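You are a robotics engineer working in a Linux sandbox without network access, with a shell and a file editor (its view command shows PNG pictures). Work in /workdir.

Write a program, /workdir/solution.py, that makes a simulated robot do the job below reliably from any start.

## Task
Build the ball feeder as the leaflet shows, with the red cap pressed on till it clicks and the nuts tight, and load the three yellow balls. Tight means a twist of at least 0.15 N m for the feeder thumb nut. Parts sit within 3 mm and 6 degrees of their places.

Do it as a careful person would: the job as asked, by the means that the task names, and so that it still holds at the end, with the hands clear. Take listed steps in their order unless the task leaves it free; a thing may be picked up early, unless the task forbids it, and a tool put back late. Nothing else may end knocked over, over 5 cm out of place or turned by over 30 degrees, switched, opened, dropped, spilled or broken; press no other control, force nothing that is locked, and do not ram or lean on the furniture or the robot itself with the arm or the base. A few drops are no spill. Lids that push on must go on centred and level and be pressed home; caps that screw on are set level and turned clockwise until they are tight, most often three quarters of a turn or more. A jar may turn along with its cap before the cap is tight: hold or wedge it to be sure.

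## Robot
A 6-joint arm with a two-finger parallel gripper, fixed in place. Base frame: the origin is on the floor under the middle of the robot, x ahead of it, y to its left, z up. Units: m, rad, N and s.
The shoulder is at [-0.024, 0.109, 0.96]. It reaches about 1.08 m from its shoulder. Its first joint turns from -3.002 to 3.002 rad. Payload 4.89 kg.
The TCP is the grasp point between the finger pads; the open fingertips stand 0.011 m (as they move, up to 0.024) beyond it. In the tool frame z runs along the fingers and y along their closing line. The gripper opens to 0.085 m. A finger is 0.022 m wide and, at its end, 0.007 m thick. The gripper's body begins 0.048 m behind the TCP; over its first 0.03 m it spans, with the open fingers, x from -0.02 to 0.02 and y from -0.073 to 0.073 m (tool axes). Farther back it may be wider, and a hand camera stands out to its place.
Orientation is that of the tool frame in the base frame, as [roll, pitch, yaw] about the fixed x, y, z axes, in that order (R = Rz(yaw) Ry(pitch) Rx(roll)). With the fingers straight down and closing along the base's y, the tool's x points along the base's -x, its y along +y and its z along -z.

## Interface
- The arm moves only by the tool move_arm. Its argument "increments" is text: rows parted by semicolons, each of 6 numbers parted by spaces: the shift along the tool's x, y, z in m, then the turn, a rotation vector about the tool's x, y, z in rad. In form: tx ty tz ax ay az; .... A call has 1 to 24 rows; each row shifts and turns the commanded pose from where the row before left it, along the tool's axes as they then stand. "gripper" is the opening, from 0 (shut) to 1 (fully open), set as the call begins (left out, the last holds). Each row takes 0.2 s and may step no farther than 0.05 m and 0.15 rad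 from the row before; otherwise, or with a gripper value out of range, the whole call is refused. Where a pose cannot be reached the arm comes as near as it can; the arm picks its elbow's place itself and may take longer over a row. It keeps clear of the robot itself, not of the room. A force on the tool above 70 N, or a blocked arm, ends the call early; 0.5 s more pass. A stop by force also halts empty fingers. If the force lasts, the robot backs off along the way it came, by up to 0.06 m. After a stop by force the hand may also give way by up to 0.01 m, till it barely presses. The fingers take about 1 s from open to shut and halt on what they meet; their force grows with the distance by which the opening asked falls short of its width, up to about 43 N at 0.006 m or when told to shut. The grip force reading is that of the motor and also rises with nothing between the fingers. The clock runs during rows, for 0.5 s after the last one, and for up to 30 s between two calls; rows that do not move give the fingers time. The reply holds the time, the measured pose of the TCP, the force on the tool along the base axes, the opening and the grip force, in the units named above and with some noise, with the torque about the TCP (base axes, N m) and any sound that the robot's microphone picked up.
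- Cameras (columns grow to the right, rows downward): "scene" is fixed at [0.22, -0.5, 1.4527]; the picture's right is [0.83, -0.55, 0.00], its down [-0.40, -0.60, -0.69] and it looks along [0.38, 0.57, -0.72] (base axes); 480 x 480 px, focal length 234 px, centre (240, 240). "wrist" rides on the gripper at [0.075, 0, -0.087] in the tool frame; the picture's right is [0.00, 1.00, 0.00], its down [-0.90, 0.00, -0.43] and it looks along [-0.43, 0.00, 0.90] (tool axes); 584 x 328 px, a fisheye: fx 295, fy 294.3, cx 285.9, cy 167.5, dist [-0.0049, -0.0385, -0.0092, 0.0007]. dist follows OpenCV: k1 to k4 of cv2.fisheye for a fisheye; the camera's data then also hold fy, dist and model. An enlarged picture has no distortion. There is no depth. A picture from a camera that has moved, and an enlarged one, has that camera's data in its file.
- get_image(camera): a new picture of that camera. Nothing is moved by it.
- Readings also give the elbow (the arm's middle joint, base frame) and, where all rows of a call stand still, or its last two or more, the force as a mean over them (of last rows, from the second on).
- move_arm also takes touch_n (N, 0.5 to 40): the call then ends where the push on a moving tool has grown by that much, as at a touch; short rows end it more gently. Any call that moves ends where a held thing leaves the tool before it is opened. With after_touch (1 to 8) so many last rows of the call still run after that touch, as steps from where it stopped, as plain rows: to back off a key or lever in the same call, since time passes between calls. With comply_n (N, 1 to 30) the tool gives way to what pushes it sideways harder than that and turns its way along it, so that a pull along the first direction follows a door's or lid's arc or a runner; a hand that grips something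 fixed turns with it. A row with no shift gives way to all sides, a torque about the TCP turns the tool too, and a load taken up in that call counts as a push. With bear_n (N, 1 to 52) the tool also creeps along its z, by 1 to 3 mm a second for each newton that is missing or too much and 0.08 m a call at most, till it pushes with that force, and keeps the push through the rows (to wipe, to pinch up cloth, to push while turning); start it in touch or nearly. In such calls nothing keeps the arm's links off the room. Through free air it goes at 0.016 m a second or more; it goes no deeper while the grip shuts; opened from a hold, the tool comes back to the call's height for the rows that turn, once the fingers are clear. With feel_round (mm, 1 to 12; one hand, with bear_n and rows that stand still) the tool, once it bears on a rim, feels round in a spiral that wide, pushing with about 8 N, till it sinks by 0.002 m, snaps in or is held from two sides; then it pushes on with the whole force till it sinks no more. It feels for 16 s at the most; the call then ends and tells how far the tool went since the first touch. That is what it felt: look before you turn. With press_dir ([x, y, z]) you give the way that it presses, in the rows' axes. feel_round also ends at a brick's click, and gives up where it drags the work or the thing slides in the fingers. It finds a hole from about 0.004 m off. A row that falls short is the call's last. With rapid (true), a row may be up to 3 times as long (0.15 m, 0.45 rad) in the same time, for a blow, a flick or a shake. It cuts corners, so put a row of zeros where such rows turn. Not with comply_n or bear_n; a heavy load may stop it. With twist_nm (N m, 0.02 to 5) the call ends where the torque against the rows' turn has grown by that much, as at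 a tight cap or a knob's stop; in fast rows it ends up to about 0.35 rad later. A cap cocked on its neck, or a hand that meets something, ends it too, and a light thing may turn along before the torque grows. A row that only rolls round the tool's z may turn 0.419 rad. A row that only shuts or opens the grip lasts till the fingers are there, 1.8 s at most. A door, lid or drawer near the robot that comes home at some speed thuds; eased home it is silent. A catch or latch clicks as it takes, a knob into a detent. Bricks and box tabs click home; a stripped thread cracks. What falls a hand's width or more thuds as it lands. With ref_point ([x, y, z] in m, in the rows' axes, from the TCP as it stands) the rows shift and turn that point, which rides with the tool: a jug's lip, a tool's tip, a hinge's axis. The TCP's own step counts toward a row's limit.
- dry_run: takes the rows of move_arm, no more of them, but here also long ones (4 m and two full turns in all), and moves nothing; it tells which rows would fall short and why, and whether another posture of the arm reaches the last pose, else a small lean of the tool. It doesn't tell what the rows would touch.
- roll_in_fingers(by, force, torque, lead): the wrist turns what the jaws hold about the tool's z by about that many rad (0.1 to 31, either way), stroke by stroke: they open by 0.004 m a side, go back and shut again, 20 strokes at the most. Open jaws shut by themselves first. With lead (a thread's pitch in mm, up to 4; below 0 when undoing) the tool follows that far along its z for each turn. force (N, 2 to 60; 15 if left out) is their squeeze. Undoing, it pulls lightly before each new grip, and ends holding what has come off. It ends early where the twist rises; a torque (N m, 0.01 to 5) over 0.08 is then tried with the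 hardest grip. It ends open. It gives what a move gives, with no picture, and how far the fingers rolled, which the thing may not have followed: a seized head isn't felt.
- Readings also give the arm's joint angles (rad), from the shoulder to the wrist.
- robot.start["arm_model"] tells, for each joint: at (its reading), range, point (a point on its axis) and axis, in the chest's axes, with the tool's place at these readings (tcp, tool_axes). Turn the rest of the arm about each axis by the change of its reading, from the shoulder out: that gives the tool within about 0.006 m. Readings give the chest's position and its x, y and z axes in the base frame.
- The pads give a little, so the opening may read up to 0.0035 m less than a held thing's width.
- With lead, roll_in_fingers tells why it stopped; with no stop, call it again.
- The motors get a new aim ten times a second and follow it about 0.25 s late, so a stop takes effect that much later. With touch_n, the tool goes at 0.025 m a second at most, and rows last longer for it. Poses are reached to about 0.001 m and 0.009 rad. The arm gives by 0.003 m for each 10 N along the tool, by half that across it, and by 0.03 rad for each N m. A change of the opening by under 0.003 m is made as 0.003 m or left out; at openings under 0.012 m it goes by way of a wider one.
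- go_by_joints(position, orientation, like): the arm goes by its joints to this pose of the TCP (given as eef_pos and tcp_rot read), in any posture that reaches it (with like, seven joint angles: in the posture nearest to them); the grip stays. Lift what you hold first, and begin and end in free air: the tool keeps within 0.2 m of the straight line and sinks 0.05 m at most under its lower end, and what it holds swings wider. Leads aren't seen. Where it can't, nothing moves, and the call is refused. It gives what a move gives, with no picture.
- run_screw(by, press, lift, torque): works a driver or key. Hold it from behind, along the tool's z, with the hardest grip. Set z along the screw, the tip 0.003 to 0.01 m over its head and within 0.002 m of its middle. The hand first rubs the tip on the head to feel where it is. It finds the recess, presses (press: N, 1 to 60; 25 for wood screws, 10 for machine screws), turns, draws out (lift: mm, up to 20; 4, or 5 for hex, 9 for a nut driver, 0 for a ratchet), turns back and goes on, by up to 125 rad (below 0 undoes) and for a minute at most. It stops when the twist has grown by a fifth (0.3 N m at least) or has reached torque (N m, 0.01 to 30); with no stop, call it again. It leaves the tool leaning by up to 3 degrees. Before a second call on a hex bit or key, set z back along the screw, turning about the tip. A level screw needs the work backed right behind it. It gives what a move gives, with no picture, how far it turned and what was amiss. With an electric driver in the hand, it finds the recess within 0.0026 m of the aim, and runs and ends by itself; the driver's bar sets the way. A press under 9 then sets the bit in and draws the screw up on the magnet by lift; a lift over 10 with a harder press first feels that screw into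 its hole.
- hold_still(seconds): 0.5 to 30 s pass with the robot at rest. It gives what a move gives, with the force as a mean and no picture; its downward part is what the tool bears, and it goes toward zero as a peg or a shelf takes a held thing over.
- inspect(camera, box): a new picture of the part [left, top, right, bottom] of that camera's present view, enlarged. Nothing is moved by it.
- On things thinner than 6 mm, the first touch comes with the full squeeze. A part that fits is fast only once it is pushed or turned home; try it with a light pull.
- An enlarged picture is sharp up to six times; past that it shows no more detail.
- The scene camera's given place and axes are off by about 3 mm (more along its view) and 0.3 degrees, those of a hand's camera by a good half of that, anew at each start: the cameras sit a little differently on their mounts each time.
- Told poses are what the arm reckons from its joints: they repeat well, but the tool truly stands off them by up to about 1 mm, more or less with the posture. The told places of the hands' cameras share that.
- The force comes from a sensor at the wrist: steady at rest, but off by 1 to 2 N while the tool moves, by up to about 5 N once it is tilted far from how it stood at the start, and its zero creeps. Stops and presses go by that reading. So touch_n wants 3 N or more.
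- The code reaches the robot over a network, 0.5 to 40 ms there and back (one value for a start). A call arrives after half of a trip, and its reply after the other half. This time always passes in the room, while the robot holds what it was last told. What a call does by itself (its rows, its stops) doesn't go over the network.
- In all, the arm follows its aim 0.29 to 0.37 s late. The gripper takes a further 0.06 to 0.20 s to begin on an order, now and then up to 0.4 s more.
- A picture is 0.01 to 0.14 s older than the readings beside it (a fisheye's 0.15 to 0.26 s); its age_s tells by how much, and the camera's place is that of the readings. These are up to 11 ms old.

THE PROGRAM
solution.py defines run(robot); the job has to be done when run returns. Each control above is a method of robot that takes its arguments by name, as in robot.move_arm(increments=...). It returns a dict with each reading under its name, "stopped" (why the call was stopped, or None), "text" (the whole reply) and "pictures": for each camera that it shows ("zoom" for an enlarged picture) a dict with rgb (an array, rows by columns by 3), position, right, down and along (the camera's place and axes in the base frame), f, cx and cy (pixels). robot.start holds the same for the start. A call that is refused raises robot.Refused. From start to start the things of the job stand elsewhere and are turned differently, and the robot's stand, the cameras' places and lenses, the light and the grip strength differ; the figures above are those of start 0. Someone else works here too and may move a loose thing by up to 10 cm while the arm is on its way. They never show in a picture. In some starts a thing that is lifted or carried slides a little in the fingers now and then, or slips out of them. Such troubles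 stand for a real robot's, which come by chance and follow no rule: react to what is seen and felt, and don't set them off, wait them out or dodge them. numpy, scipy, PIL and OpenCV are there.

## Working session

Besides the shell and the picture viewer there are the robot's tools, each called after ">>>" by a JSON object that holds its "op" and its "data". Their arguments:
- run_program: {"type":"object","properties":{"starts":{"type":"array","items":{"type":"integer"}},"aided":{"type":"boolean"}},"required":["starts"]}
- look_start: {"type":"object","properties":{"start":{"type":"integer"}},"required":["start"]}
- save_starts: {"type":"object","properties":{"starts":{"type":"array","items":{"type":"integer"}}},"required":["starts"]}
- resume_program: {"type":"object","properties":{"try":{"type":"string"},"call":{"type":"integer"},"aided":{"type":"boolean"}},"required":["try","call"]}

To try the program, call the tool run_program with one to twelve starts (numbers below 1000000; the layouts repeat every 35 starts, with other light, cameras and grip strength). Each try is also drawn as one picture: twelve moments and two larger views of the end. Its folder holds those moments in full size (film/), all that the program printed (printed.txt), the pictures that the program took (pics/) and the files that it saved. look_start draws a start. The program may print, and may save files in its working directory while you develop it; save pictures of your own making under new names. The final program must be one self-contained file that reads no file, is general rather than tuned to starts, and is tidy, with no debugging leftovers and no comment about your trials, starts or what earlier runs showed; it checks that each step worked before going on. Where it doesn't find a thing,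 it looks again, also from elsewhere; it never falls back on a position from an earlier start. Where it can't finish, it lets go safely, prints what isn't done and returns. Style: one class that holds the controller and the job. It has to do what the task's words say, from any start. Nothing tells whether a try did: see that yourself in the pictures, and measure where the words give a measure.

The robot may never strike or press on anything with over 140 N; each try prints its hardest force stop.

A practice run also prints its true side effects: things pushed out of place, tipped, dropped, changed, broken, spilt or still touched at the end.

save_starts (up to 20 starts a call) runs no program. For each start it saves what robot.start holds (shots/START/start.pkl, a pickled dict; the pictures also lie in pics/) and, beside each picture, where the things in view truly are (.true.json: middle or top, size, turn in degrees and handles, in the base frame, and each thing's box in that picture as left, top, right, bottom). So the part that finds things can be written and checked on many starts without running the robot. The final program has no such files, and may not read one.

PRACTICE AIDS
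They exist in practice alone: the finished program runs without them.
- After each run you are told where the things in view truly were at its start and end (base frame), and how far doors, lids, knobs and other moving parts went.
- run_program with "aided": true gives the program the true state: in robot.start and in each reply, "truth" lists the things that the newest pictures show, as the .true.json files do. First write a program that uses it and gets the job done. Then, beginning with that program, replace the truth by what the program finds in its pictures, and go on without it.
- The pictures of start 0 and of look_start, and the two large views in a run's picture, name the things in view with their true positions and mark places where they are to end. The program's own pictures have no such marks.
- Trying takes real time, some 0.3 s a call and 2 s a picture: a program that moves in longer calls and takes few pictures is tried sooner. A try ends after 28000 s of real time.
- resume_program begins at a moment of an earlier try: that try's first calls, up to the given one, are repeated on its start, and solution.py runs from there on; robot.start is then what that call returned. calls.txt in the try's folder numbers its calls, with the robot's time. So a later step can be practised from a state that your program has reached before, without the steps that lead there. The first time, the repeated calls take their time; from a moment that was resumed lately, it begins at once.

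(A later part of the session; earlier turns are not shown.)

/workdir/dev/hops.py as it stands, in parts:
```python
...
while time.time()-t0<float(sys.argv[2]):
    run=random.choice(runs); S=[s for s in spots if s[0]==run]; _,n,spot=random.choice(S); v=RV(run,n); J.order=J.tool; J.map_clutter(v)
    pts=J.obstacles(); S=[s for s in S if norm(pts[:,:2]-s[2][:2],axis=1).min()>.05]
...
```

View /tmp/a.png

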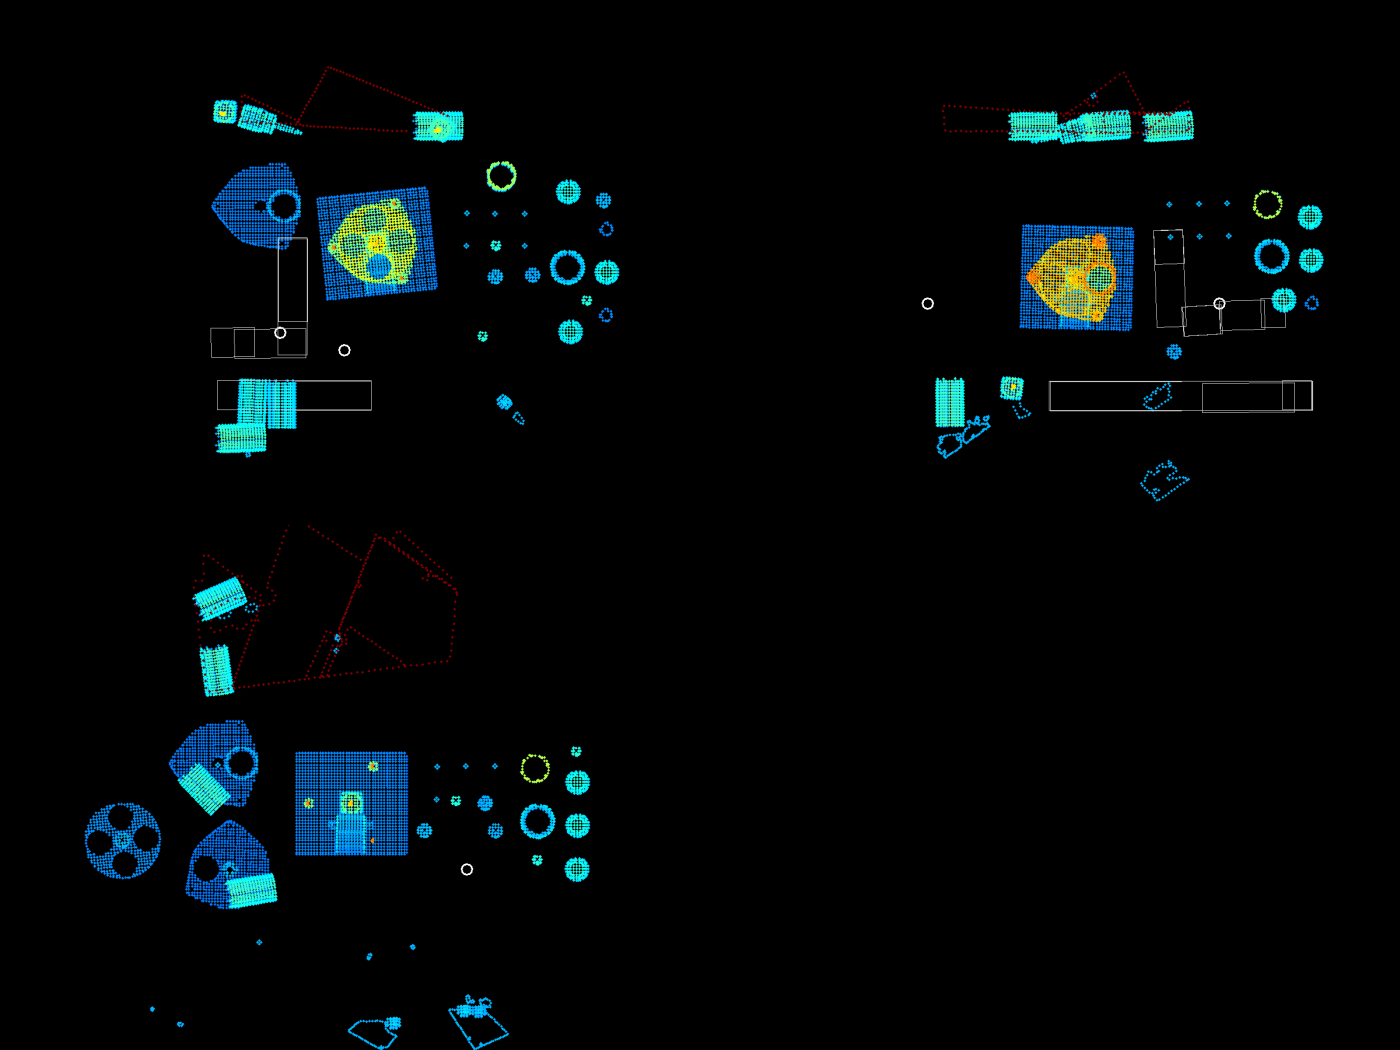

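```bash
cd /workdir; sed -i 's/J.order=J.tool; J.map_clutter(v)/J.order=J.tool; J.map_clutter(v); J.boards=[]/' dev/hops.py; (python3 dev/hops.py 1 120 > /tmp/o0.txt 2>&1 &); /usr/bin/time -v timeout 500 python3 dev/mock.py 2>&1 | grep -E "Maximum res|Elapsed|Error|Trace|built|Giving|line " | head; sleep 100; cat /tmp/o0.txt; cat dev/opt.py
```

```text
bash: line 186: /usr/bin/time: No such file or directory
023_start71 383 cap 180 [0.59 0.36 0.74] [110, 90, 20]
dict()
```

```bash
cd /workdir; timeout 500 python3 - <<'E' 2>&1 | tail -5
import resource,runpy
runpy.run_path('dev/mock.py',run_name='__main__')
print('max RSS MB',resource.getrusage(resource.RUSAGE_SELF).ru_maxrss/1024)
E
cat /tmp/o0.txt
```

```text
  File "<string>", line 1319, in take
  File "<string>", line 354, in travel
  File "<string>", line 292, in move
  File "<string>", line 236, in send
KeyError: 'text'
023_start71 383 cap 180 [0.59 0.36 0.74] [110, 90, 20]
```

```bash
cd /workdir; cat dev/mock.py | head -50; cat /tmp/o0.txt; ps aux | grep hops | head -3
```

```text
# smoke test: kinematic fake robot, vision stubbed out
exec(open('/workdir/dev/tv.py').read())
L=lambda *a: None
v=RV('021_start15',359); PIC=pickle.load(open('/workdir/runs/021_start15/v359.pkl','rb'))
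class Fake:
    Refused=ValueError; n=0; T=J.tool.copy(); w=.085; rolls=0; jam=False
    def rep(s,**k): return dict(eef_pos=s.T[:3,3].tolist(),tcp_rot=Rotation.from_matrix(s.T[:3,:3]).as_euler('xyz').tolist(),opening=s.w,force=[0,0,0],**{'stopped':None,**k})
    def move_arm(s,increments,gripper=None,**k):
        for r in increments.split(';'):
            r=[float(x) for x in r.split()]; assert norm(r[:3])<=.05 and norm(r[3:])<=.15,(r); s.T=s.T@shift(*r[:3])@turn(*r[3:])
        if gripper is not None: s.w=max(gripper*.085,GRIPS[STEPS[len(J.built)-1].name][2]*MM-.003 if gripper==0 else 0)
        return s.rep(heard='snap')
    def hold_still(s,**k): return s.rep()
    def roll_in_fingers(s,by,lead,**k):
        s.rolls+=1; by=min(abs(by),15); s.T=s.T@shift(z=lead*by/math.tau*MM); s.w=.036 if lead>0 else .023
        return s.rep(stopped='the twist at the wrist rose to the torque asked for' if s.rolls%3==0 or s.jam else None,**{'fingers rolled':by})
F=J.robot=Fake(); J.order=J.tool
def pic(*a,**k):
    v.tool=J.tool; v.held=J.held_thing(); J.lastview=v; return v
low=J.lower; J.lower=lambda g,b,*a,**k: low(g,0,*a,**k); J.picture=pic; J.fit=lambda *a,**k:.9; J.likeness=lambda *a,**k:2.5; J.painted=lambda *a,**k:1
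def find(name,near=None):
    t=Record(part=J.parts[name],pose=shift(.62,-.15,.748),view=v,score=3); return t
J.find=find; J.loose=[]; J.clutter=J.clutter[:0]
J.built=J.built[:1]; J.build(); print('built',len(J.built))
J.built=J.built[:13]; F.jam=True; J.find_base=lambda:None; J.scan=lambda *a:None; J.run()
023_start71 383 cap 180 [0.59 0.36 0.74] [110, 90, 20]
agent    14830  0.0  0.0   4320  2636 ?        S    09:56   0:00 grep hops
```

```bash
cd /workdir; sed -i "s/\*\*{'stopped':None,/**{'stopped':None,'text':'',/" dev/mock.py; timeout 500 python3 - <<'E' 2>&1 | tail -5
import resource,runpy
runpy.run_path('dev/mock.py',run_name='__main__')
print('max RSS MB',resource.getrusage(resource.RUSAGE_SELF).ru_maxrss/1024)
E
cat /tmp/o0.txt
```

```text
  File "<string>", line 1653, in build
  File "<string>", line 1718, in <lambda>
  File "<string>", line 1774, in _
  File "<string>", line 1630, in fit_part
RuntimeError: the ball is not to be seen on its seat
023_start71 383 cap 180 [0.59 0.36 0.74] [110, 90, 20]
('cap', 90) {1: 4, 2: 1}
('cap', 180) {3: 1, 2: 6}
('collar', 180) {2: 13}
('nut', 90) {1: 11}
('nut', 180) {2: 4}
```

>>> {"op": "run_program", "data": {"starts": [21,22,23,24,25,27,29,32]}}

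```text
start 21: the program ran to its end; ended at 1519 s after 609 calls; force stops 0; side effects: none; picture: runs/026_start21/film.png
truly, at the start (base frame, m): feeder base middle [0.579, 0.194, 0.809], turned -90.0 degrees; gear motor middle [0.703, 0.602, 0.801], turned 32.0 degrees; ball chute middle [0.493, -0.052, 0.764], turned -91.0 degrees; lower deck middle [0.506, 0.397, 0.757], turned -8.0 degrees; pocket disc middle [0.528, 0.593, 0.757], turned -71.0 degrees; top deck middle [0.704, 0.415, 0.756], turned -91.0 degrees; long spacer middle [0.686, 0.05, 0.779], turned -90.0 degrees; short spacer middle [0.63, 0.05, 0.769], turned -90.0 degrees; feeder ball middle [0.561, -0.19, 0.768], turned -163.0 degrees; long spacer middle [0.686, 0.0, 0.779], turned -90.0 degrees; short spacer middle [0.477, 0.064, 0.769], turned -94.0 degrees; feeder ball middle [0.721, -0.203, 0.768], turned -16.0 degrees; long spacer middle [0.686, -0.05, 0.779], turned -90.0 degrees; short spacer middle [0.545, 0.002, 0.769], turned -89.0 degrees; feeder ball middle [0.658, -0.19, 0.768], turned -90.0 degrees; feeder tube middle [0.683, -0.118, 0.788], turned -90.0 degrees
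truly, at the end (base frame, m): feeder base middle [0.578, 0.194, 0.809], turned -89.0 degrees; gear motor middle [0.578, 0.193, 0.805], turned 0.0 degrees; ball chute middle [0.525, 0.193, 0.768], turned -89.0 degrees; lower deck middle [0.579, 0.202, 0.823], turned -90.0 degrees; pocket disc middle [0.578, 0.193, 0.842], turned -90.0 degrees; top deck middle [0.579, 0.202, 0.869], turned -89.0 degrees; feeder ball middle [0.578, 0.154, 0.919], turned 132.0 degrees; long spacer middle [0.514, 0.156, 0.783], turned -26.0 degrees; feeder ball middle [0.58, 0.153, 0.879], turned -94.0 degrees; feeder tube middle [0.579, 0.153, 0.906], turned -67.0 degrees; loading collar middle [0.579, 0.153, 0.949], turned -10.0 degrees; feeder thumb nut middle [0.515, 0.156, 0.874], turned -111.0 degrees; feeder thumb nut middle [0.643, 0.157, 0.874], turned -86.0 degrees; feeder thumb nut middle [0.578, 0.268, 0.874], turned -3.0 degrees; shaft cap middle [0.578, 0.193, 0.858], turned 144.0 degrees; feeder parts board middle [0.598, -0.07, 0.75], turned -90.0 degrees
Trying again: the pocket disc slipped out of the fingers.
The feeder is built and loaded.

start 22: the program ran to its end; ended at 505 s after 213 calls; force stops 0; side effects: none; picture: runs/026_start22/film.png
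truly, at the start (base frame, m): feeder base middle [0.798, 0.254, 0.809], turned -89.0 degrees; gear motor middle [0.838, 0.635, 0.801], turned -78.0 degrees; ball chute middle [0.643, -0.011, 0.764], turned -142.0 degrees; lower deck middle [0.668, 0.46, 0.757], turned -90.0 degrees; pocket disc middle [0.703, 0.645, 0.757], turned -157.0 degrees; top deck middle [0.848, 0.46, 0.756], turned -90.0 degrees; long spacer middle [0.836, 0.1, 0.779], turned -90.0 degrees; short spacer middle [0.809, 0.145, 0.754], turned 9.0 degrees; feeder ball middle [0.66, -0.14, 0.768], turned -90.0 degrees; long spacer middle [0.836, 0.05, 0.779], turned -90.0 degrees; short spacer middle [0.858, -0.081, 0.769], turned -59.0 degrees; feeder ball middle [0.734, -0.14, 0.768], turned -90.0 degrees; long spacer middle [0.836, 0.0, 0.779], turned -90.0 degrees; short spacer middle [0.695, 0.068, 0.769], turned 166.0 degrees; feeder ball middle [0.731, 0.017, 0.768], turned -77.0 degrees; feeder tube middle [0.894, 0.098, 0.784], turned 76.0 degrees
truly, at the end (base frame, m): feeder base middle [0.798, 0.254, 0.809], turned -89.0 degrees; gear motor middle [0.838, 0.635, 0.801], turned -78.0 degrees; ball chute middle [0.745, 0.252, 0.768], turned -89.0 degrees; lower deck middle [0.668, 0.46, 0.757], turned -90.0 degrees; pocket disc middle [0.703, 0.645, 0.757], turned -157.0 degrees; top deck middle [0.848, 0.46, 0.756], turned -90.0 degrees; long spacer middle [0.836, 0.1, 0.779], turned -90.0 degrees; short spacer middle [0.809, 0.145, 0.754], turned 9.0 degrees; feeder ball middle [0.66, -0.14, 0.768], turned -90.0 degrees; long spacer middle [0.836, 0.05, 0.779], turned -90.0 degrees; feeder ball middle [0.734, -0.14, 0.768], turned -90.0 degrees; long spacer middle [0.836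, 0.0, 0.779], turned -90.0 degrees; short spacer middle [0.695, 0.068, 0.769], turned 166.0 degrees; feeder ball middle [0.731, 0.017, 0.768], turned -77.0 degrees; feeder tube middle [0.894, 0.098, 0.784], turned 76.0 degrees; loading collar middle [0.793, -0.062, 0.761], turned 24.0 degrees
Trying again: the fingers can not get at the motor.
Trying again: the fingers can not get at the motor.
Trying again: no motor could be made out.
Trying again: the motor does not show where it was.
Trying again: the motor does not show where it was.
Trying again: the motor does not show where it was.
Trying again: the motor does not show where it was.
Giving up: no motor could be made out. Not fitted: motor, long spacer, long spacer, long spacer, lower deck, pocket disc, cap, short spacer, short spacer, short spacer, top deck, nut, nut, nut, tube, collar, ball, ball, ball.

start 23: the program ran to its end; ended at 1491 s after 618 calls; force stops 0; side effects: none; picture: runs/026_start23/film.png
truly, at the start (base frame, m): feeder base middle [0.69, 0.208, 0.809], turned -92.0 degrees; gear motor middle [0.788, 0.585, 0.801], turned -78.0 degrees; ball chute middle [0.606, -0.037, 0.764], turned -90.0 degrees; lower deck middle [0.618, 0.41, 0.757], turned -90.0 degrees; pocket disc middle [0.62, 0.586, 0.757], turned -70.0 degrees; top deck middle [0.798, 0.41, 0.756], turned -90.0 degrees; long spacer middle [0.78, 0.062, 0.779], turned -90.0 degrees; feeder ball middle [0.609, -0.114, 0.768], turned 8.0 degrees; long spacer middle [0.781, 0.012, 0.779], turned -90.0 degrees; short spacer middle [0.725, 0.012, 0.769], turned -90.0 degrees; feeder ball middle [0.68, -0.179, 0.768], turned -90.0 degrees; long spacer middle [0.781, -0.038, 0.779], turned -90.0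 degrees; short spacer middle [0.725, -0.038, 0.769], turned -90.0 degrees; feeder ball middle [0.786, -0.188, 0.768], turned -89.0 degrees; feeder tube middle [0.809, -0.091, 0.788], turned -5.0 degrees; loading collar middle [0.688, -0.111, 0.761], turned -90.0 degrees
truly, at the end (base frame, m): feeder base middle [0.69, 0.208, 0.809], turned -92.0 degrees; ball chute middle [0.636, 0.209, 0.768], turned -92.0 degrees; lower deck middle [0.69, 0.215, 0.823], turned -92.0 degrees; pocket disc middle [0.69, 0.208, 0.842], turned -92.0 degrees; top deck middle [0.69, 0.216, 0.869], turned -91.0 degrees; feeder ball middle [0.687, 0.168, 0.919], turned -8.0 degrees; feeder ball middle [0.69, 0.168, 0.879], turned -115.0 degrees; feeder tube middle [0.688, 0.168, 0.906], turned 5.0 degrees; loading collar middle [0.688, 0.168, 0.949], turned -140.0 degrees; feeder thumb nut middle [0.692, 0.282, 0.874], turned 166.0 degrees; feeder thumb nut middle [0.753, 0.169, 0.874], turned 15.0 degrees; feeder thumb nut middle [0.625, 0.173, 0.874], turned 10.0 degrees; shaft cap middle [0.69, 0.208, 0.858], turned -19.0 degrees; feeder parts board middle [0.693, -0.059, 0.75], turned -90.0 degrees; ball feeder leaflet middle [1.021, 0.233, 0.873], turned -82.0 degrees
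Trying again: the ball slipped out of the fingers.
Trying again: the fingers did not close on the ball.
The feeder is built and loaded.

start 24: the program ran to its end; ended at 3846 s after 1966 calls; force stops 0; side effects: none; picture: runs/026_start24/film.png
truly, at the start (base frame, m): feeder base middle [0.867, 0.106, 0.809], turned -90.0 degrees; gear motor middle [0.865, 0.456, 0.801], turned -74.0 degrees; ball chute middle [0.687, -0.146, 0.764], turned -21.0 degrees; lower deck middle [0.718, 0.31, 0.757], turned -90.0 degrees; pocket disc middle [0.724, 0.498, 0.757], turned -89.0 degrees; top deck middle [0.898, 0.31, 0.756], turned -90.0 degrees; long spacer middle [0.886, -0.05, 0.779], turned -90.0 degrees; short spacer middle [0.732, -0.283, 0.769], turned 49.0 degrees; feeder ball middle [0.675, -0.248, 0.768], turned -16.0 degrees; long spacer middle [0.886, -0.1, 0.779], turned -90.0 degrees; short spacer middle [0.847, -0.111, 0.769], turned 20.0 degrees; feeder ball middle [0.784, -0.29, 0.768], turned -90.0 degrees; long spacer middle [0.886, -0.15, 0.779], turned -90.0 degrees; short spacer middle [0.674, -0.039, 0.769], turned 123.0 degrees; feeder ball middle [0.901, -0.255, 0.768], turned -32.0 degrees; feeder tube middle [0.986, -0.07, 0.78], turned 60.0 degrees
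truly, at the end (base frame, m): feeder base middle [0.867, 0.106, 0.809], turned -90.0 degrees; gear motor middle [0.867, 0.106, 0.805], turned -90.0 degrees; ball chute middle [0.814, 0.106, 0.768], turned -90.0 degrees; lower deck middle [0.867, 0.114, 0.823], turned -90.0 degrees; pocket disc middle [0.867, 0.106, 0.842], turned -90.0 degrees; top deck middle [0.867, 0.113, 0.869], turned -90.0 degrees; long spacer middle [0.802, 0.069, 0.783], turned -73.0 degrees; short spacer middle [0.803, 0.069, 0.84], turned 58.0 degrees; feeder ball middle [0.675, -0.248, 0.768], turned -16.0 degrees; long spacer middle [0.867, 0.18, 0.783], turned -74.0 degrees; feeder ball middle [0.784, -0.29, 0.768], turned -90.0 degrees; long spacer middle [0.93, 0.068, 0.783], turned -94.0 degrees; short spacer middle [0.867, 0.179, 0.84], turned 125.0 degrees; feeder ball middle [0.901, -0.255, 0.768], turned -32.0 degrees; feeder tube middle [0.986, -0.07, 0.78], turned 60.0 degrees; loading collar middle [0.793, -0.222, 0.761], turned -90.0 degrees
Trying again: the lower deck slipped out of the fingers.
Trying again: the fingers did not close on the cap.
Trying again: the fingers did not close on the cap.
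Trying again: the fingers did not close on the cap.
Trying again: the nut can not be taken the right way.
Trying again: the nut can not be taken the right way.
Trying again: the nut slipped out of the fingers.
Trying again: the nut can not be taken the right way.
Trying again: the nut can not be taken the right way.
Trying again: the nut can not be taken the right way.
Trying again: the nut can not be taken the right way.
Giving up: the nut can not be taken the right way. Not fitted: nut, nut, nut, tube, collar, ball, ball, ball.

start 25: the program ran to its end; ended at 1553 s after 599 calls; force stops 0; side effects: none; picture: runs/026_start25/film.png
truly, at the start (base frame, m): feeder base middle [0.702, 0.204, 0.809], turned -95.0 degrees; gear motor middle [0.738, 0.585, 0.801], turned -78.0 degrees; ball chute middle [0.536, -0.066, 0.764], turned -52.0 degrees; lower deck middle [0.568, 0.41, 0.757], turned -90.0 degrees; pocket disc middle [0.635, 0.569, 0.757], turned -177.0 degrees; top deck middle [0.748, 0.41, 0.756], turned -90.0 degrees; long spacer middle [0.725, 0.046, 0.779], turned -85.0 degrees; short spacer middle [0.691, 0.027, 0.769], turned -131.0 degrees; feeder ball middle [0.565, -0.166, 0.768], turned 97.0 degrees; long spacer middle [0.73, -0.004, 0.779], turned -85.0 degrees; short spacer middle [0.662, -0.077, 0.769], turned -36.0 degrees; feeder ball middle [0.644, -0.202, 0.768], turned -85.0 degrees; long spacer middle [0.734, -0.054, 0.779], turned -85.0 degrees; short spacer middle [0.698, -0.198, 0.769], turned -142.0 degrees; feeder ball middle [0.753, -0.188, 0.768], turned -84.0 degrees; feeder tube middle [0.737, -0.122, 0.788], turned -85.0 degrees
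truly, at the end (base frame, m): feeder base middle [0.702, 0.204, 0.809], turned -95.0 degrees; gear motor middle [0.702, 0.204, 0.805], turned -95.0 degrees; ball chute middle [0.649, 0.208, 0.768], turned -95.0 degrees; lower deck middle [0.703, 0.212, 0.823], turned -95.0 degrees; pocket disc middle [0.703, 0.204, 0.842], turned 175.0 degrees; top deck middle [0.703, 0.212, 0.869], turned -95.0 degrees; long spacer middle [0.763, 0.162, 0.783], turned -91.0 degrees; short spacer middle [0.636, 0.172, 0.84], turned -129.0 degrees; feeder ball middle [0.7, 0.165, 0.919], turned -110.0 degrees; long spacer middle [0.635, 0.172, 0.783], turned -18.0 degrees; feeder ball middle [0.698, 0.164, 0.879], turned 178.0 degrees; feeder tube middle [0.699, 0.164, 0.906], turned -52.0 degrees; loading collar middle [0.699, 0.165, 0.949], turned -149.0 degrees; feeder thumb nut middle [0.635, 0.173, 0.874], turned -138.0 degrees; feeder thumb nut middle [0.708, 0.278, 0.874], turned 52.0 degrees; feeder thumb nut middle [0.763, 0.162, 0.874], turned -32.0 degrees
The feeder is built and loaded.

start 27: the program ran to its end; ended at 2100 s after 881 calls; force stops 0; side effects: none; picture: runs/026_start27/film.png
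truly, at the start (base frame, m): feeder base middle [0.646, 0.267, 0.809], turned 0.0 degrees; gear motor middle [0.788, 0.635, 0.801], turned -78.0 degrees; ball chute middle [0.608, -0.035, 0.764], turned 70.0 degrees; lower deck middle [0.618, 0.46, 0.757], turned -90.0 degrees; pocket disc middle [0.62, 0.636, 0.757], turned -70.0 degrees; top deck middle [0.798, 0.46, 0.756], turned -90.0 degrees; long spacer middle [0.786, 0.1, 0.779], turned -90.0 degrees; short spacer middle [0.73, 0.1, 0.769], turned -90.0 degrees; feeder ball middle [0.68, -0.149, 0.77], turned 155.0 degrees; long spacer middle [0.786, 0.05, 0.779], turned -90.0 degrees; short spacer middle [0.591, 0.055, 0.769], turned -138.0 degrees; feeder ball middle [0.815, -0.153, 0.768], turned -175.0 degrees; long spacer middle [0.786, 0.0, 0.779], turned -90.0 degrees; short spacer middle [0.742, 0.009, 0.769], turned 158.0 degrees; feeder ball middle [0.592, -0.151, 0.768], turned -140.0 degrees; feeder tube middle [0.807, -0.055, 0.788], turned 49.0 degrees
truly, at the end (base frame, m): feeder base middle [0.646, 0.267, 0.809], turned -1.0 degrees; ball chute middle [0.646, 0.214, 0.768], turned -1.0 degrees; lower deck middle [0.638, 0.267, 0.823], turned -1.0 degrees; pocket disc middle [0.646, 0.268, 0.842], turned -91.0 degrees; top deck middle [0.638, 0.268, 0.869], turned -1.0 degrees; long spacer middle [0.682, 0.203, 0.783], turned -98.0 degrees; feeder ball middle [0.686, 0.268, 0.919], turned -168.0 degrees; long spacer middle [0.572, 0.269, 0.783], turned -22.0 degrees; feeder ball middle [0.686, 0.266, 0.879], turned -116.0 degrees; feeder tube middle [0.686, 0.267, 0.906], turned 61.0 degrees; loading collar middle [0.686, 0.267, 0.949], turned -120.0 degrees; feeder thumb nut middle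 [0.572, 0.268, 0.874], turned -4.0 degrees; feeder thumb nut middle [0.684, 0.331, 0.874], turned 110.0 degrees; feeder thumb nut middle [0.682, 0.203, 0.874], turned -18.0 degrees; shaft cap middle [0.646, 0.268, 0.858], turned 98.0 degrees; ball feeder leaflet middle [1.034, 0.211, 0.873], turned -99.0 degrees
Trying again: the cap does not show where it was.
Trying again: the cap can not be taken the right way.
The feeder is built and loaded.

start 29: the program ran to its end; ended at 2822 s after 1430 calls; force stops 0; side effects: feeder nut2 on the floor; picture: runs/026_start29/film.png
truly, at the start (base frame, m): feeder base middle [0.866, 0.236, 0.809], turned -3.0 degrees; gear motor middle [0.894, 0.625, 0.801], turned -19.0 degrees; ball chute middle [0.713, 0.001, 0.764], turned -92.0 degrees; lower deck middle [0.718, 0.467, 0.757], turned -86.0 degrees; pocket disc middle [0.669, 0.651, 0.757], turned 138.0 degrees; top deck middle [0.898, 0.479, 0.756], turned -86.0 degrees; long spacer middle [0.892, 0.092, 0.779], turned -92.0 degrees; short spacer middle [0.86, 0.076, 0.769], turned 164.0 degrees; feeder ball middle [0.674, -0.115, 0.768], turned -119.0 degrees; long spacer middle [0.89, 0.042, 0.779], turned -92.0 degrees; short spacer middle [0.74, -0.104, 0.769], turned -179.0 degrees; feeder ball middle [0.78, -0.144, 0.768], turned -92.0 degrees; long spacer middle [0.888, -0.008, 0.779], turned -92.0 degrees; short spacer middle [0.785, 0.031, 0.769], turned 172.0 degrees; feeder ball middle [0.854, -0.147, 0.768], turned -92.0 degrees; feeder tube middle [0.988, -0.075, 0.763], turned -97.0 degrees
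truly, at the end (base frame, m): feeder base middle [0.866, 0.236, 0.809], turned -3.0 degrees; gear motor middle [0.866, 0.236, 0.805], turned -93.0 degrees; ball chute middle [0.863, 0.184, 0.768], turned -3.0 degrees; lower deck middle [0.858, 0.237, 0.823], turned -3.0 degrees; pocket disc middle [0.866, 0.237, 0.842], turned 87.0 degrees; top deck middle [0.858, 0.237, 0.869], turned -3.0 degrees; short spacer middle [0.792, 0.24, 0.84], turned -159.0 degrees; feeder ball middle [0.669, -0.116, 0.768], turned -118.0 degrees; long spacer middle [0.792, 0.24, 0.783], turned -84.0 degrees; feeder ball middle [0.772, -0.145, 0.768], turned -93.0 degrees; feeder ball middle [0.846, -0.147, 0.768], turned -91.0 degrees; loading collar middle [0.784, -0.076, 0.761], turned -92.0 degrees; feeder thumb nut middle [0.64, 0.236, 0.748], turned 105.0 degrees; feeder thumb nut middle [0.703, 0.053, 0.756], turned 59.0 degrees; feeder thumb nut middle [0.535, 0.373, 0.008], turned 1.0 degrees; feeder parts board middle [0.79, -0.025, 0.75], turned -92.0 degrees
Trying again: the nut does not show where it was.
Trying again: the fingers did not close on the nut.
Trying again: the fingers did not close on the nut.
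Trying again: the nut can not be taken the right way.
Trying again: the nut can not be taken the right way.
Trying again: the nut can not be taken the right way.
Trying again: the nut can not be taken the right way.
Giving up: the nut can not be taken the right way. Not fitted: nut, nut, nut, tube, collar, ball, ball, ball.

start 32: the program ran to its end; ended at 1534 s after 585 calls; force stops 0; side effects: none; picture: runs/026_start32/film.png
truly, at the start (base frame, m): feeder base middle [0.646, 0.197, 0.809], turned -168.0 degrees; gear motor middle [0.675, 0.572, 0.801], turned 123.0 degrees; ball chute middle [0.561, -0.048, 0.764], turned -90.0 degrees; lower deck middle [0.532, 0.396, 0.757], turned 177.0 degrees; pocket disc middle [0.551, 0.601, 0.757], turned -169.0 degrees; top deck middle [0.748, 0.41, 0.756], turned -90.0 degrees; long spacer middle [0.736, 0.05, 0.779], turned -90.0 degrees; short spacer middle [0.685, -0.061, 0.769], turned -147.0 degrees; feeder ball middle [0.529, -0.181, 0.768], turned 154.0 degrees; long spacer middle [0.736, 0.0, 0.779], turned -90.0 degrees; short spacer middle [0.626, 0.006, 0.769], turned 25.0 degrees; feeder ball middle [0.634, -0.19, 0.768], turned -90.0 degrees; long spacer middle [0.736, -0.05, 0.779], turned -90.0 degrees; short spacer middle [0.627, 0.05, 0.769], turned 107.0 degrees; feeder ball middle [0.708, -0.19, 0.768], turned -90.0 degrees; feeder tube middle [0.733, -0.118, 0.788], turned -90.0 degrees
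truly, at the end (base frame, m): feeder base middle [0.646, 0.198, 0.809], turned -168.0 degrees; gear motor middle [0.646, 0.198, 0.805], turned 102.0 degrees; ball chute middle [0.635, 0.249, 0.768], turned -168.0 degrees; lower deck middle [0.654, 0.199, 0.823], turned -168.0 degrees; pocket disc middle [0.646, 0.198, 0.842], turned -168.0 degrees; top deck middle [0.653, 0.199, 0.869], turned -168.0 degrees; long spacer middle [0.596, 0.252, 0.783], turned -77.0 degrees; feeder ball middle [0.607, 0.191, 0.879], turned -61.0 degrees; long spacer middle [0.623, 0.127, 0.783], turned -26.0 degrees; short spacer middle [0.623, 0.127, 0.84], turned 91.0 degrees; feeder ball middle [0.607, 0.189, 0.919], turned -92.0 degrees; feeder tube middle [0.607, 0.19, 0.906], turned -76.0 degrees; loading collar middle [0.608, 0.189, 0.949], turned -26.0 degrees; feeder thumb nut middle [0.596, 0.253, 0.874], turned -132.0 degrees; feeder thumb nut middle [0.718, 0.213, 0.874], turned 64.0 degrees; feeder thumb nut middle [0.623, 0.127, 0.874], turned -107.0 degrees
The feeder is built and loaded.
```

```bash
cd /workdir; for s in 22; do grep -E "^(STEP|MISHAP|END|Trace)|  (plan|spot|tri|takes|inhand|lower|fit confirm)" runs/026_start$s/log.txt | sed -n '/STEP 1 /,$p' | cut -c1-200 | head -60; done;  grep -E "^(STEP|MISHAP|END|Trace)|  (plan|spot|tri|takes|inhand|lower|fit confirm)" runs/024_start22/log.txt | sed -n '/STEP 1 /,/STEP 2/p' | cut -c1-200
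```

```text
STEP 1 motor after call 51 wall 175
  tri motor True view 56 mid [839.65 636.09 788.42] foot 8.3 tilt 0.0 like 2.45 views 54 56 0.9s
  takes motor {} 0 0.1s
  spot [635.6  180.22 740.42]
  tri motor True view 66 mid [839.83 636.1  788.42] foot 8.3 tilt 0.0 like 2.50 views 64 66 0.8s
  takes motor {'snug': True} 0 0.3s
  takes motor {'snug': True} 0 1.3s
  takes motor {'snug': True} 0 0.2s
  takes motor {'snug': True} 0 1.0s
MISHAP the fingers can not get at the motor
STEP 1 motor after call 67 wall 222
  tri motor False view 72 mid [1033.88  462.04  768.09] foot 5.6 tilt 84.9 like 1.83 views 70 72 0.7s
  tri motor True view 79 mid [839.75 635.93 788.42] foot 8.3 tilt 0.0 like 2.59 views 77 79 0.9s
  takes motor {} 0 0.1s
  spot [609.03 202.84 740.42]
  tri motor True view 89 mid [839.81 636.03 788.42] foot 8.3 tilt 0.0 like 2.59 views 87 89 0.9s
  takes motor {'snug': True} 0 0.3s
  takes motor {'snug': True} 0 1.3s
  takes motor {'snug': True} 0 0.2s
  takes motor {'snug': True} 0 1.0s
MISHAP the fingers can not get at the motor
STEP 1 motor after call 90 wall 308
  tri motor False view 107 mid [793.28 270.03 790.16] foot 27.5 tilt 82.9 like 1.86 views 105 107 0.7s
MISHAP no motor could be made out
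STEP 1 motor after call 113 wall 404
  tri motor False view 122 mid [1032.31  465.17  766.53] foot 2.6 tilt 82.8 like 1.80 views 120 122 0.6s
  tri motor False view 127 mid [721.52 413.19 835.69] foot 76.8 tilt 90.6 like 1.16 views 125 127 1.0s
  tri motor True view 132 mid [794.58 250.16 800.17] foot 20.1 tilt 0.0 like 2.09 views 130 132 1.2s
  takes motor {} 31 0.2s
  plan motor 0.0s cost 0.29 width 8 play 10 firm 1.00 low 81.7 take [0.   0.   0.43] put [-0.08 -0.07  0.97] to tilt 0
  fit confirm motor view 135 share 0.14 like 1.56 moved [0.08 1.05 0.  ] [0.   0.   0.46] 
MISHAP the motor does not show where it was
STEP 1 motor after call 136 wall 482
  tri motor False view 145 mid [828.21 334.57 772.6 ] foot -10.5 tilt 9.4 like 0.67 views 143 145 0.6s
  tri motor False view 150 mid [817.77 255.89 773.62] foot 12.7 tilt 89.2 like 1.84 views 148 150 0.9s
  tri motor True view 155 mid [800.88 254.76 795.98] foot 14.9 tilt 2.8 like 2.02 views 153 155 1.4s
  takes motor {} 24 0.2s
  plan motor 0.0s cost 0.41 width 8 play 10 firm 1.00 low 76.8 take [-1.41  2.45 90.89] put [-0.08 -0.07 90.97] to tilt 0
  fit confirm motor view 158 share 0.14 like 1.58 moved [-0.37 -1.12 -0.  ] [ 0.01 -0.    1.57] 
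MISHAP the motor does not show where it was
STEP 1 motor after call 159 wall 543
  tri motor True view 164 mid [801.02 254.79 797.41] foot 16.1 tilt 3.5 like 2.01 views 162 164 1.4s
  takes motor {} 29 0.2s
  plan motor 0.0s cost 0.42 width 8 play 10 firm 1.00 low 78.0 take [-1.46  3.19 90.86] put [-0.08 -0.07 90.97] to tilt 0
  fit confirm motor view 167 share 0.15 like 1.60 moved [-0.61 -0.06 -0.  ] [ 0.01 -0.01  1.7 ] 
MISHAP the motor does not show where it was
STEP 1 motor after call 168 wall 562
  tri motor False view 173 mid [736.74 210.43 770.91] foot 8.3 tilt 83.6 like 1.63 views 171 173 1.5s
  tri motor True view 178 mid [800.82 255.03 796.94] foot 15.6 tilt 3.7 like 1.93 views 176 178 1.0s
  takes motor {} 25 0.2s
  plan motor 0.0s cost 0.43 width 8 play 10 firm 1.00 low 77.4 take [-2.03  3.04 90.94] put [-0.08 -0.07 90.97] to tilt 0
  fit confirm motor view 181 share 0.17 like 1.62 moved [-0.47  0.03 -0.  ] [ 0.01 -0.    1.11] 
MISHAP the motor does not show where it was
STEP 1 motor after call 182 wall 603
  tri motor False view 187 mid [744.89 213.66 780.42] foot 0.3 tilt 0.0 like 1.70 views 185 187 1.2s
  tri motor False view 192 mid [744.19 213.81 780.42] foot 0.3 tilt 0.0 like 1.69 views 190 192 1.4s
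  tri motor False view 197 mid [800.57 254.75 795.33] foot 15.2 tilt 0.0 like 1.88 views 195 197 1.5s
  tri motor False view 202 mid [744.64 213.63 780.42] foot 0.3 tilt 0.0 like 1.66 views 200 202 1.2s
  tri motor False view 207 mid [799.27 253.39 796.85] foot 16.8 tilt 0.0 like 1.85 views 205 207 1.3s
  tri motor False view 212 mid [800.84 254.6  795.48] foot 15.4 tilt 0.0 like 1.89 views 210 212 1.2s
STEP 1 motor after call 51 wall 142
  tri motor True view 56 mid [839.49 635.84 788.79] foot 8.3 tilt 0.0 like 2.42 views 54 56 0.5s
  takes motor {} 4 0.0s
  plan motor 0.0s cost 2.47 width 8 play 10 firm 1.00 low 70.0 take [  7.76 -34.13  12.82] put [-35.09  -0.66 -89.01] to tilt 0
  fit confirm motor view 59 share 0.54 like 2.08 moved [0.22 0.56 0.  ] [-0.   -0.01 -0.17] 
  inhand motor view 65 like 1.96 moved [-0.09  0.05 -0.07] [ 0.14 -0.14  0.14] True 1.8s
  inhand motor view 68 like 2.17 moved [0.42 0.21 0.35] [0.29 0.05 0.62] True 0.1s
  lower left -0.9
STEP 2 long spacer after call 79 wall 211
```

```bash
cd /workdir; for s in 24; do grep -E "^(STEP|MISHAP|END|Trace)|  (plan|spot|tri|inhand|lower)" runs/026_start$s/log.txt | sed -n '/STEP 7 /,$p' | cut -c1-170 | head -150; done
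```

```text
STEP 7 cap after call 269 wall 694
  tri cap True view 274 mid [881.16 -13.26 748.84] foot 0.2 tilt 90.0 like 2.75 views 272 274 1.1s
  spot [696.62 171.65 740.34]
  tri cap True view 286 mid [881.04 -13.33 748.84] foot 0.2 tilt 90.0 like 2.83 views 284 286 1.3s
  plan cap 0.2s cost 1.92 width 19 play 10 firm 0.60 low 9.5 take [ 0.  0. 90.] put [ 0. -0. 15.] to tilt 90
MISHAP the fingers did not close on the cap
STEP 7 cap after call 297 wall 748
  tri cap True view 303 mid [886.47 -14.17 748.84] foot 0.2 tilt 90.0 like 2.79 views 300 303 1.3s
  spot [666.1   74.82 740.34]
  tri cap True view 315 mid [886.76 -14.22 748.84] foot 0.2 tilt 90.0 like 2.80 views 313 315 1.2s
  plan cap 0.3s cost 1.95 width 17 play 10 firm 0.60 low 9.5 take [ -0.  -0. -90.] put [  0.  -0. -15.] to tilt 90
MISHAP the fingers did not close on the cap
STEP 7 cap after call 325 wall 813
  tri cap True view 330 mid [889.15 -15.03 749.02] foot 0.2 tilt 90.0 like 2.79 views 328 330 1.2s
  spot [668.64  91.96 740.34]
  tri cap True view 342 mid [889.41 -15.31 748.93] foot 0.2 tilt 90.0 like 2.81 views 340 342 1.3s
  plan cap 0.4s cost 1.94 width 19 play 10 firm 0.60 low 9.5 take [ -0.  -0. -75.] put [  0.  -0. -15.] to tilt 90
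MISHAP the fingers did not close on the cap
STEP 7 cap after call 352 wall 876
  tri cap True view 357 mid [884.94 -17.57 748.83] foot 0.2 tilt 90.0 like 2.73 views 355 357 1.2s
  spot [669.19  93.78 740.34]
  tri cap True view 369 mid [884.93 -17.11 748.84] foot 0.2 tilt 90.0 like 2.71 views 367 369 1.2s
  plan cap 0.1s cost 5.88 width 13 play 6 firm 0.55 low 9.5 take [  7.03 -29.16  13.56] put [-0.  0. 75.] to tilt 90
  inhand cap view 379 like 2.15 moved [-1.57 -0.03  1.8 ] [ 0.95 -2.95  1.68] True 0.3s
  inhand cap view 381 like 2.29 moved [-0.2  -0.55  2.81] [-0.06 -0.01  1.17] True 0.1s
  lower left -3.7
  tri cap True view 391 mid [666.82  93.17 749.01] foot 0.2 tilt 90.0 like 2.73 views 389 391 1.2s
  spot [ 705.91 -143.25  740.34]
  tri cap True view 402 mid [666.97  93.12 748.94] foot 0.2 tilt 90.0 like 2.77 views 400 402 1.3s
  plan cap 0.1s cost 0.37 width 17 play 10 firm 0.95 low 1.5 take [ -0.    -0.   -12.26] put [  0.   0. -75.] to tilt 90
  inhand cap view 413 like 2.44 moved [-0.05  0.15 -0.1 ] [ 0.   -0.02  0.38] True 0.1s
  inhand cap view 415 like 2.39 moved [0.03 0.8  0.21] [-0.   -0.04 -0.53] True 0.1s
  lower left 8.0
  tri cap True view 428 mid [ 706.42 -142.6   756.8 ] foot 8.2 tilt 90.0 like 2.90 views 426 428 1.1s
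  spot [678.05  91.35 740.34]
  tri cap True view 440 mid [ 706.38 -142.77  756.99] foot 8.2 tilt 90.0 like 2.88 views 438 440 1.1s
  plan cap 0.1s cost 4.10 width 17 play 10 firm 0.79 low 9.5 take [-33.84  -8.95 -75.18] put [ 30.26  17.47 -60.  ] to tilt 20
  inhand cap view 449 like 2.32 moved [-2.31  0.65  2.01] [-0.08  0.12 -0.11] True 0.6s
  inhand cap view 452 like 2.28 moved [-0.24  0.47 -0.13] [-0.25  0.07  0.38] True 0.1s
  lower left -1.7
  tri cap True view 463 mid [678.53  89.39 746.84] foot 0.2 tilt 0.0 like 2.97 views 461 463 0.9s
  plan cap 0.3s cost 1.31 width 17 play 10 firm 1.00 low 2.0 take [-0.   -0.   -9.72] put [ 0.01 -0.05  0.32] to tilt 0
  inhand cap view 472 like 2.20 moved [0.08 0.27 0.53] [ 0.02 -0.03 -0.09] True 0.1s
  inhand cap view 474 like 2.55 moved [-0.11  0.19 -0.31] [0.01 0.03 0.06] True 0.1s
  lower left 0.9
STEP 8 short spacer after call 487 wall 1150
  tri short spacer True view 492 mid [ 847.34 -110.72  769.34] foot 8.2 tilt 0.0 like 2.90 views 490 492 0.7s
  plan short spacer 0.5s cost 1.37 width 15 play 10 firm 1.00 low 33.0 take [ -3.27  -7.3  -24.12] put [ -4.01  -6.97 -30.16] to tilt 0
  inhand short spacer view 501 like 2.33 moved [-0.01  0.6   0.05] [-0.13 -0.04  0.  ] True 0.1s
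  inhand short spacer view 503 like 2.34 moved [-0.    0.74  0.1 ] [ 0.05 -0.06  0.01] True 0.1s
  lower left -0.3
STEP 9 short spacer after call 515 wall 1220
  tri short spacer True view 520 mid [674.79 -38.66 769.34] foot 8.2 tilt 0.0 like 2.81 views 518 520 0.7s
  plan short spacer 0.4s cost 0.86 width 15 play 10 firm 1.00 low 33.0 take [-0.   -0.   -3.13] put [ 0.01 -0.05 -0.34] to tilt 0
  inhand short spacer view 532 like 2.20 moved [-0.02 -0.09  0.02] [-0.09 -0.05 -0.02] True 0.1s
  inhand short spacer view 534 like 2.39 moved [0.   0.16 0.15] [-0.06 -0.09 -0.03] True 0.1s
  lower left -0.7
STEP 10 short spacer after call 550 wall 1305
  tri short spacer True view 555 mid [ 732.47 -282.92  769.34] foot 8.2 tilt 0.0 like 2.77 views 553 555 0.8s
  plan short spacer 0.4s cost 0.89 width 15 play 10 firm 1.00 low 33.0 take [-1.01 -7.94 -7.28] put [-0.02 -8.05 -0.18] to tilt 0
  inhand short spacer view 565 like 2.26 moved [-0.03  0.14 -0.04] [-0.04 -0.03  0.01] True 0.1s
  inhand short spacer view 567 like 2.21 moved [ 0.03 -0.23  0.2 ] [-0.04 -0.09 -0.03] True 0.1s
  lower left -0.3
STEP 11 top deck after call 581 wall 1372
  tri top deck True view 586 mid [898.66 302.29 756.84] foot 8.5 tilt 0.0 like 2.77 views 584 586 2.7s
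  plan top deck 0.0s cost 1.46 width 56 play 10 firm 0.85 low 15.0 take [ -3.99  -6.93 -29.95] put [ -4.02  -6.96 -30.22] to tilt 0
  inhand top deck view 594 like 2.55 moved [0.05 0.43 0.51] [ 0.08 -0.06 -0.15] True 0.1s
  inhand top deck view 597 like 2.50 moved [0.   0.27 0.02] [-0.02 -0.06 -0.  ] True 0.1s
  lower left -0.5
STEP 12 nut after call 612 wall 1456
  tri nut True view 617 mid [777.   -49.79 756.34] foot 8.2 tilt 0.0 like 2.82 views 615 617 1.7s
  spot [662.74  87.15 740.34]
  tri nut True view 629 mid [776.94 -50.01 756.34] foot 8.2 tilt 0.0 like 2.83 views 627 629 1.6s
  plan nut 0.4s cost 0.02 width 24 play 10 firm 1.00 low 12.0 take [  0.  -0. -15.] put [ -0.  -0. -15.] to tilt 0
  inhand nut view 639 like 2.31 moved [-0.01  0.01  0.08] [0.01 0.02 0.03] True 0.1s
  inhand nut view 641 like 2.27 moved [ 0.04 -0.37  0.28] [ 0.01 -0.02  0.03] True 0.1s
  lower left 0.2
  tri nut True view 651 mid [663.17  86.59 748.34] foot 0.2 tilt 0.0 like 2.66 views 649 651 1.8s
  spot [661.58 183.57 740.34]
  tri nut True view 661 mid [663.15  86.57 748.34] foot 0.2 tilt 0.0 like 2.67 views 659 661 1.8s
  plan nut 0.3s cost 0.02 width 24 play 10 firm 1.00 low 4.0 take [ -0.    -0.   -10.95] put [0. 0. 0.] to tilt 0
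  inhand nut view 670 like 2.21 moved [-0.08 -0.01 -0.3 ] [0.   0.04 0.04] True 0.1s
  inhand nut view 672 like 2.34 moved [-0.01 -0.33  0.03] [-0.    0.01  0.04] True 0.1s
  lower left 0.3
  tri nut True view 682 mid [662.32 183.08 748.34] foot 0.2 tilt 0.0 like 2.66 views 680 682 1.7s
  spot [692.44 293.37 740.34]
  tri nut True view 691 mid [662.43 183.28 748.34] foot 0.2 tilt 0.0 like 2.67 views 689 691 1.8s
  plan nut 0.3s cost 0.01 width 24 play 10 firm 1.00 low 4.0 take [-0.   -0.    7.71] put [-0. -0. 15.] to tilt 0
  inhand nut view 700 like 2.31 moved [ 0.07 -0.63  0.35] [-0.02 -0.02  0.11] True 0.1s
  inhand nut view 702 like 2.32 moved [-0.    0.24  0.04] [0.01 0.02 0.14] True 0.1s
  lower left 8.2
  tri nut True view 714 mid [692.06 293.6  756.34] foot 8.2 tilt 0.0 like 2.78 views 712 714 1.7s
  spot [658.26 130.12 740.34]
  tri nut True view 723 mid [692.12 293.55 756.34] foot 8.2 tilt 0.0 like 2.75 views 721 723 1.6s
  plan nut 0.3s cost 0.01 width 24 play 10 firm 1.00 low 12.0 take [-0.   -0.   10.63] put [ 0. -0.  0.] to tilt 0
  inhand nut view 733 like 2.39 moved [ 0.01 -0.26  0.15] [0.01 0.01 0.07] True 0.1s
  inhand nut view 735 like 2.30 moved [-0.04 -0.01 -0.12] [-0.    0.01  0.09] True 0.1s
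  lower left 0.2
  tri nut True view 745 mid [658.56 130.54 748.34] foot 0.2 tilt 0.0 like 2.73 views 743 745 1.8s
  spot [718.8  280.58 740.34]
  tri nut True view 754 mid [658.6  130.43 748.34] foot 0.2 tilt 0.0 like 2.70 views 752 754 1.8s
  plan nut 0.3s cost 0.01 width 24 play 10 firm 1.00 low 4.0 take [-0.   -0.   -2.02] put [-0.  0. 15.] to tilt 0
  inhand nut view 765 like 2.28 moved [-0.04  0.12 -0.08] [0.01 0.02 0.08] True 0.1s
  inhand nut view 767 like 2.41 moved [ 0.1  -0.15  0.54] [ 0.01 -0.02  0.1 ] True 0.1s
  lower left 7.6
MISHAP the nut can not be taken the right way
STEP 12 nut after call 776 wall 1853
  tri nut True view 781 mid [ 848.65 -173.77  756.34] foot 8.2 tilt 0.0 like 2.78 views 779 781 1.6s
  spot [ 705.99 -134.9   740.34]
  tri nut True view 793 mid [ 848.75 -173.95  756.34] foot 8.2 tilt 0.0 like 2.75 views 791 793 1.6s
  plan nut 0.3s cost 0.21 width 24 play 10 firm 1.00 low 12.0 take [  0.   -0.  -25.3] put [ -0.   0. -30.] to tilt 0
  inhand nut view 803 like 2.35 moved [0.04 0.35 0.34] [ 0.    0.02 -0.04] True 0.1s
  inhand nut view 805 like 2.35 moved [-0.08 -0.15 -0.25] [0.04 0.07 0.04] True 0.1s
  lower left 8.4
  tri nut True view 820 mid [ 706.54 -134.84  756.34] foot 8.2 tilt 0.0 like 2.73 views 818 820 1.7s
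  spot [676.49 183.71 740.34]
  tri nut True view 832 mid [ 706.48 -134.79  756.34] foot 8.2 tilt 0.0 like 2.71 views 830 832 1.5s
  plan nut 0.4s cost 0.02 width 24 play 10 firm 1.00 low 12.0 take [ -0.    -0.   -24.83] put [0. 0. 0.] to tilt 0
  inhand nut view 842 like 2.42 moved [-0.06  0.4  -0.17] [ 0.02  0.07 -0.03] True 0.0s
  inhand nut view 844 like 2.31 moved [ 0.01 -0.2   0.13] [ 0.03 -0.   -0.01] True 0.1s
  lower left 0.5
  tri nut True view 855 mid [677.4  183.82 748.34] foot 0.2 tilt 0.0 like 2.72 views 853 855 1.7s
  spot [644.94  46.23 740.34]
  tri nut True view 866 mid [677.18 183.79 748.34] foot 0.2 tilt 0.0 like 2.71 views 864 866 1.8s
  plan nut 0.3s cost 0.02 width 24 play 10 firm 1.00 low 4.0 take [-0.   -0.    7.36] put [0. 0. 0.] to tilt 0
  inhand nut view 876 like 2.38 moved [-0.03  0.5  -0.1 ] [0.01 0.01 0.09] True 0.1s
  inhand nut view 878 like 2.25 moved [-0.03 -0.15 -0.05] [0.01 0.02 0.09] True 0.1s
  lower left 0.5
  tri nut True view 888 mid [645.71  46.61 748.34] foot 0.2 tilt 0.0 like 2.67 views 886 888 1.8s
  spot [658.33 133.42 740.34]
  tri nut True view 900 mid [645.69  46.74 748.34] foot 0.2 tilt 0.0 like 2.70 views 898 900 1.7s
  plan nut 0.4s cost 0.01 width 24 play 10 firm 1.00 low 4.0 take [ 0.   -0.    2.41] put [ 0.  0. -0.] to tilt 0
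  inhand nut view 910 like 2.22 moved [-0.07  0.15 -0.28] [-0.    0.03  0.12] True 0.1s
  inhand nut view 912 like 2.28 moved [-0.01 -0.17  0.01] [ 0.   -0.    0.12] True 0.1s
  lower left 0.5
  tri nut True view 923 mid [659.3  134.11 748.34] foot 0.2 tilt 0.0 like 2.67 views 921 923 2.0s
  spot [656.52  36.27 740.34]
  tri nut True view 934 mid [659.4  133.99 748.34] foot 0.2 tilt 0.0 like 2.67 views 932 934 1.7s
  plan nut 0.3s cost 0.02 width 24 play 10 firm 1.00 low 4.0 take [ 0.   -0.   -6.74] put [  0.   0. -15.] to tilt 0
  inhand nut view 943 like 2.27 moved [-0.14  0.7  -0.64] [ 0.01  0.05 -0.02] True 0.1s
  inhand nut view 945 like 2.23 moved [0.01 0.06 0.17] [-0.    0.02 -0.04] True 0.1s
  lower left 0.9
MISHAP the nut can not be taken the right way
STEP 12 nut after call 953 wall 2294
  tri nut True view 958 mid [714.78 -33.71 756.34] foot 8.2 tilt 0.0 like 2.74 views 956 958 1.6s
  spot [644.82 143.74 740.34]
  tri nut True view 968 mid [714.67 -33.73 756.34] foot 8.2 tilt 0.0 like 2.70 views 966 968 1.9s
  plan nut 0.4s cost 0.02 width 24 play 10 firm 1.00 low 12.0 take [-0.   -0.   -4.76] put [-0. -0.  0.] to tilt 0
  inhand nut view 979 like 2.21 moved [ 0.03 -0.1   0.2 ] [-0.    0.01  0.11] True 0.1s
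  inhand nut view 981 like 2.28 moved [-0.04  0.11 -0.16] [-0.01  0.    0.08] True 0.1s
```

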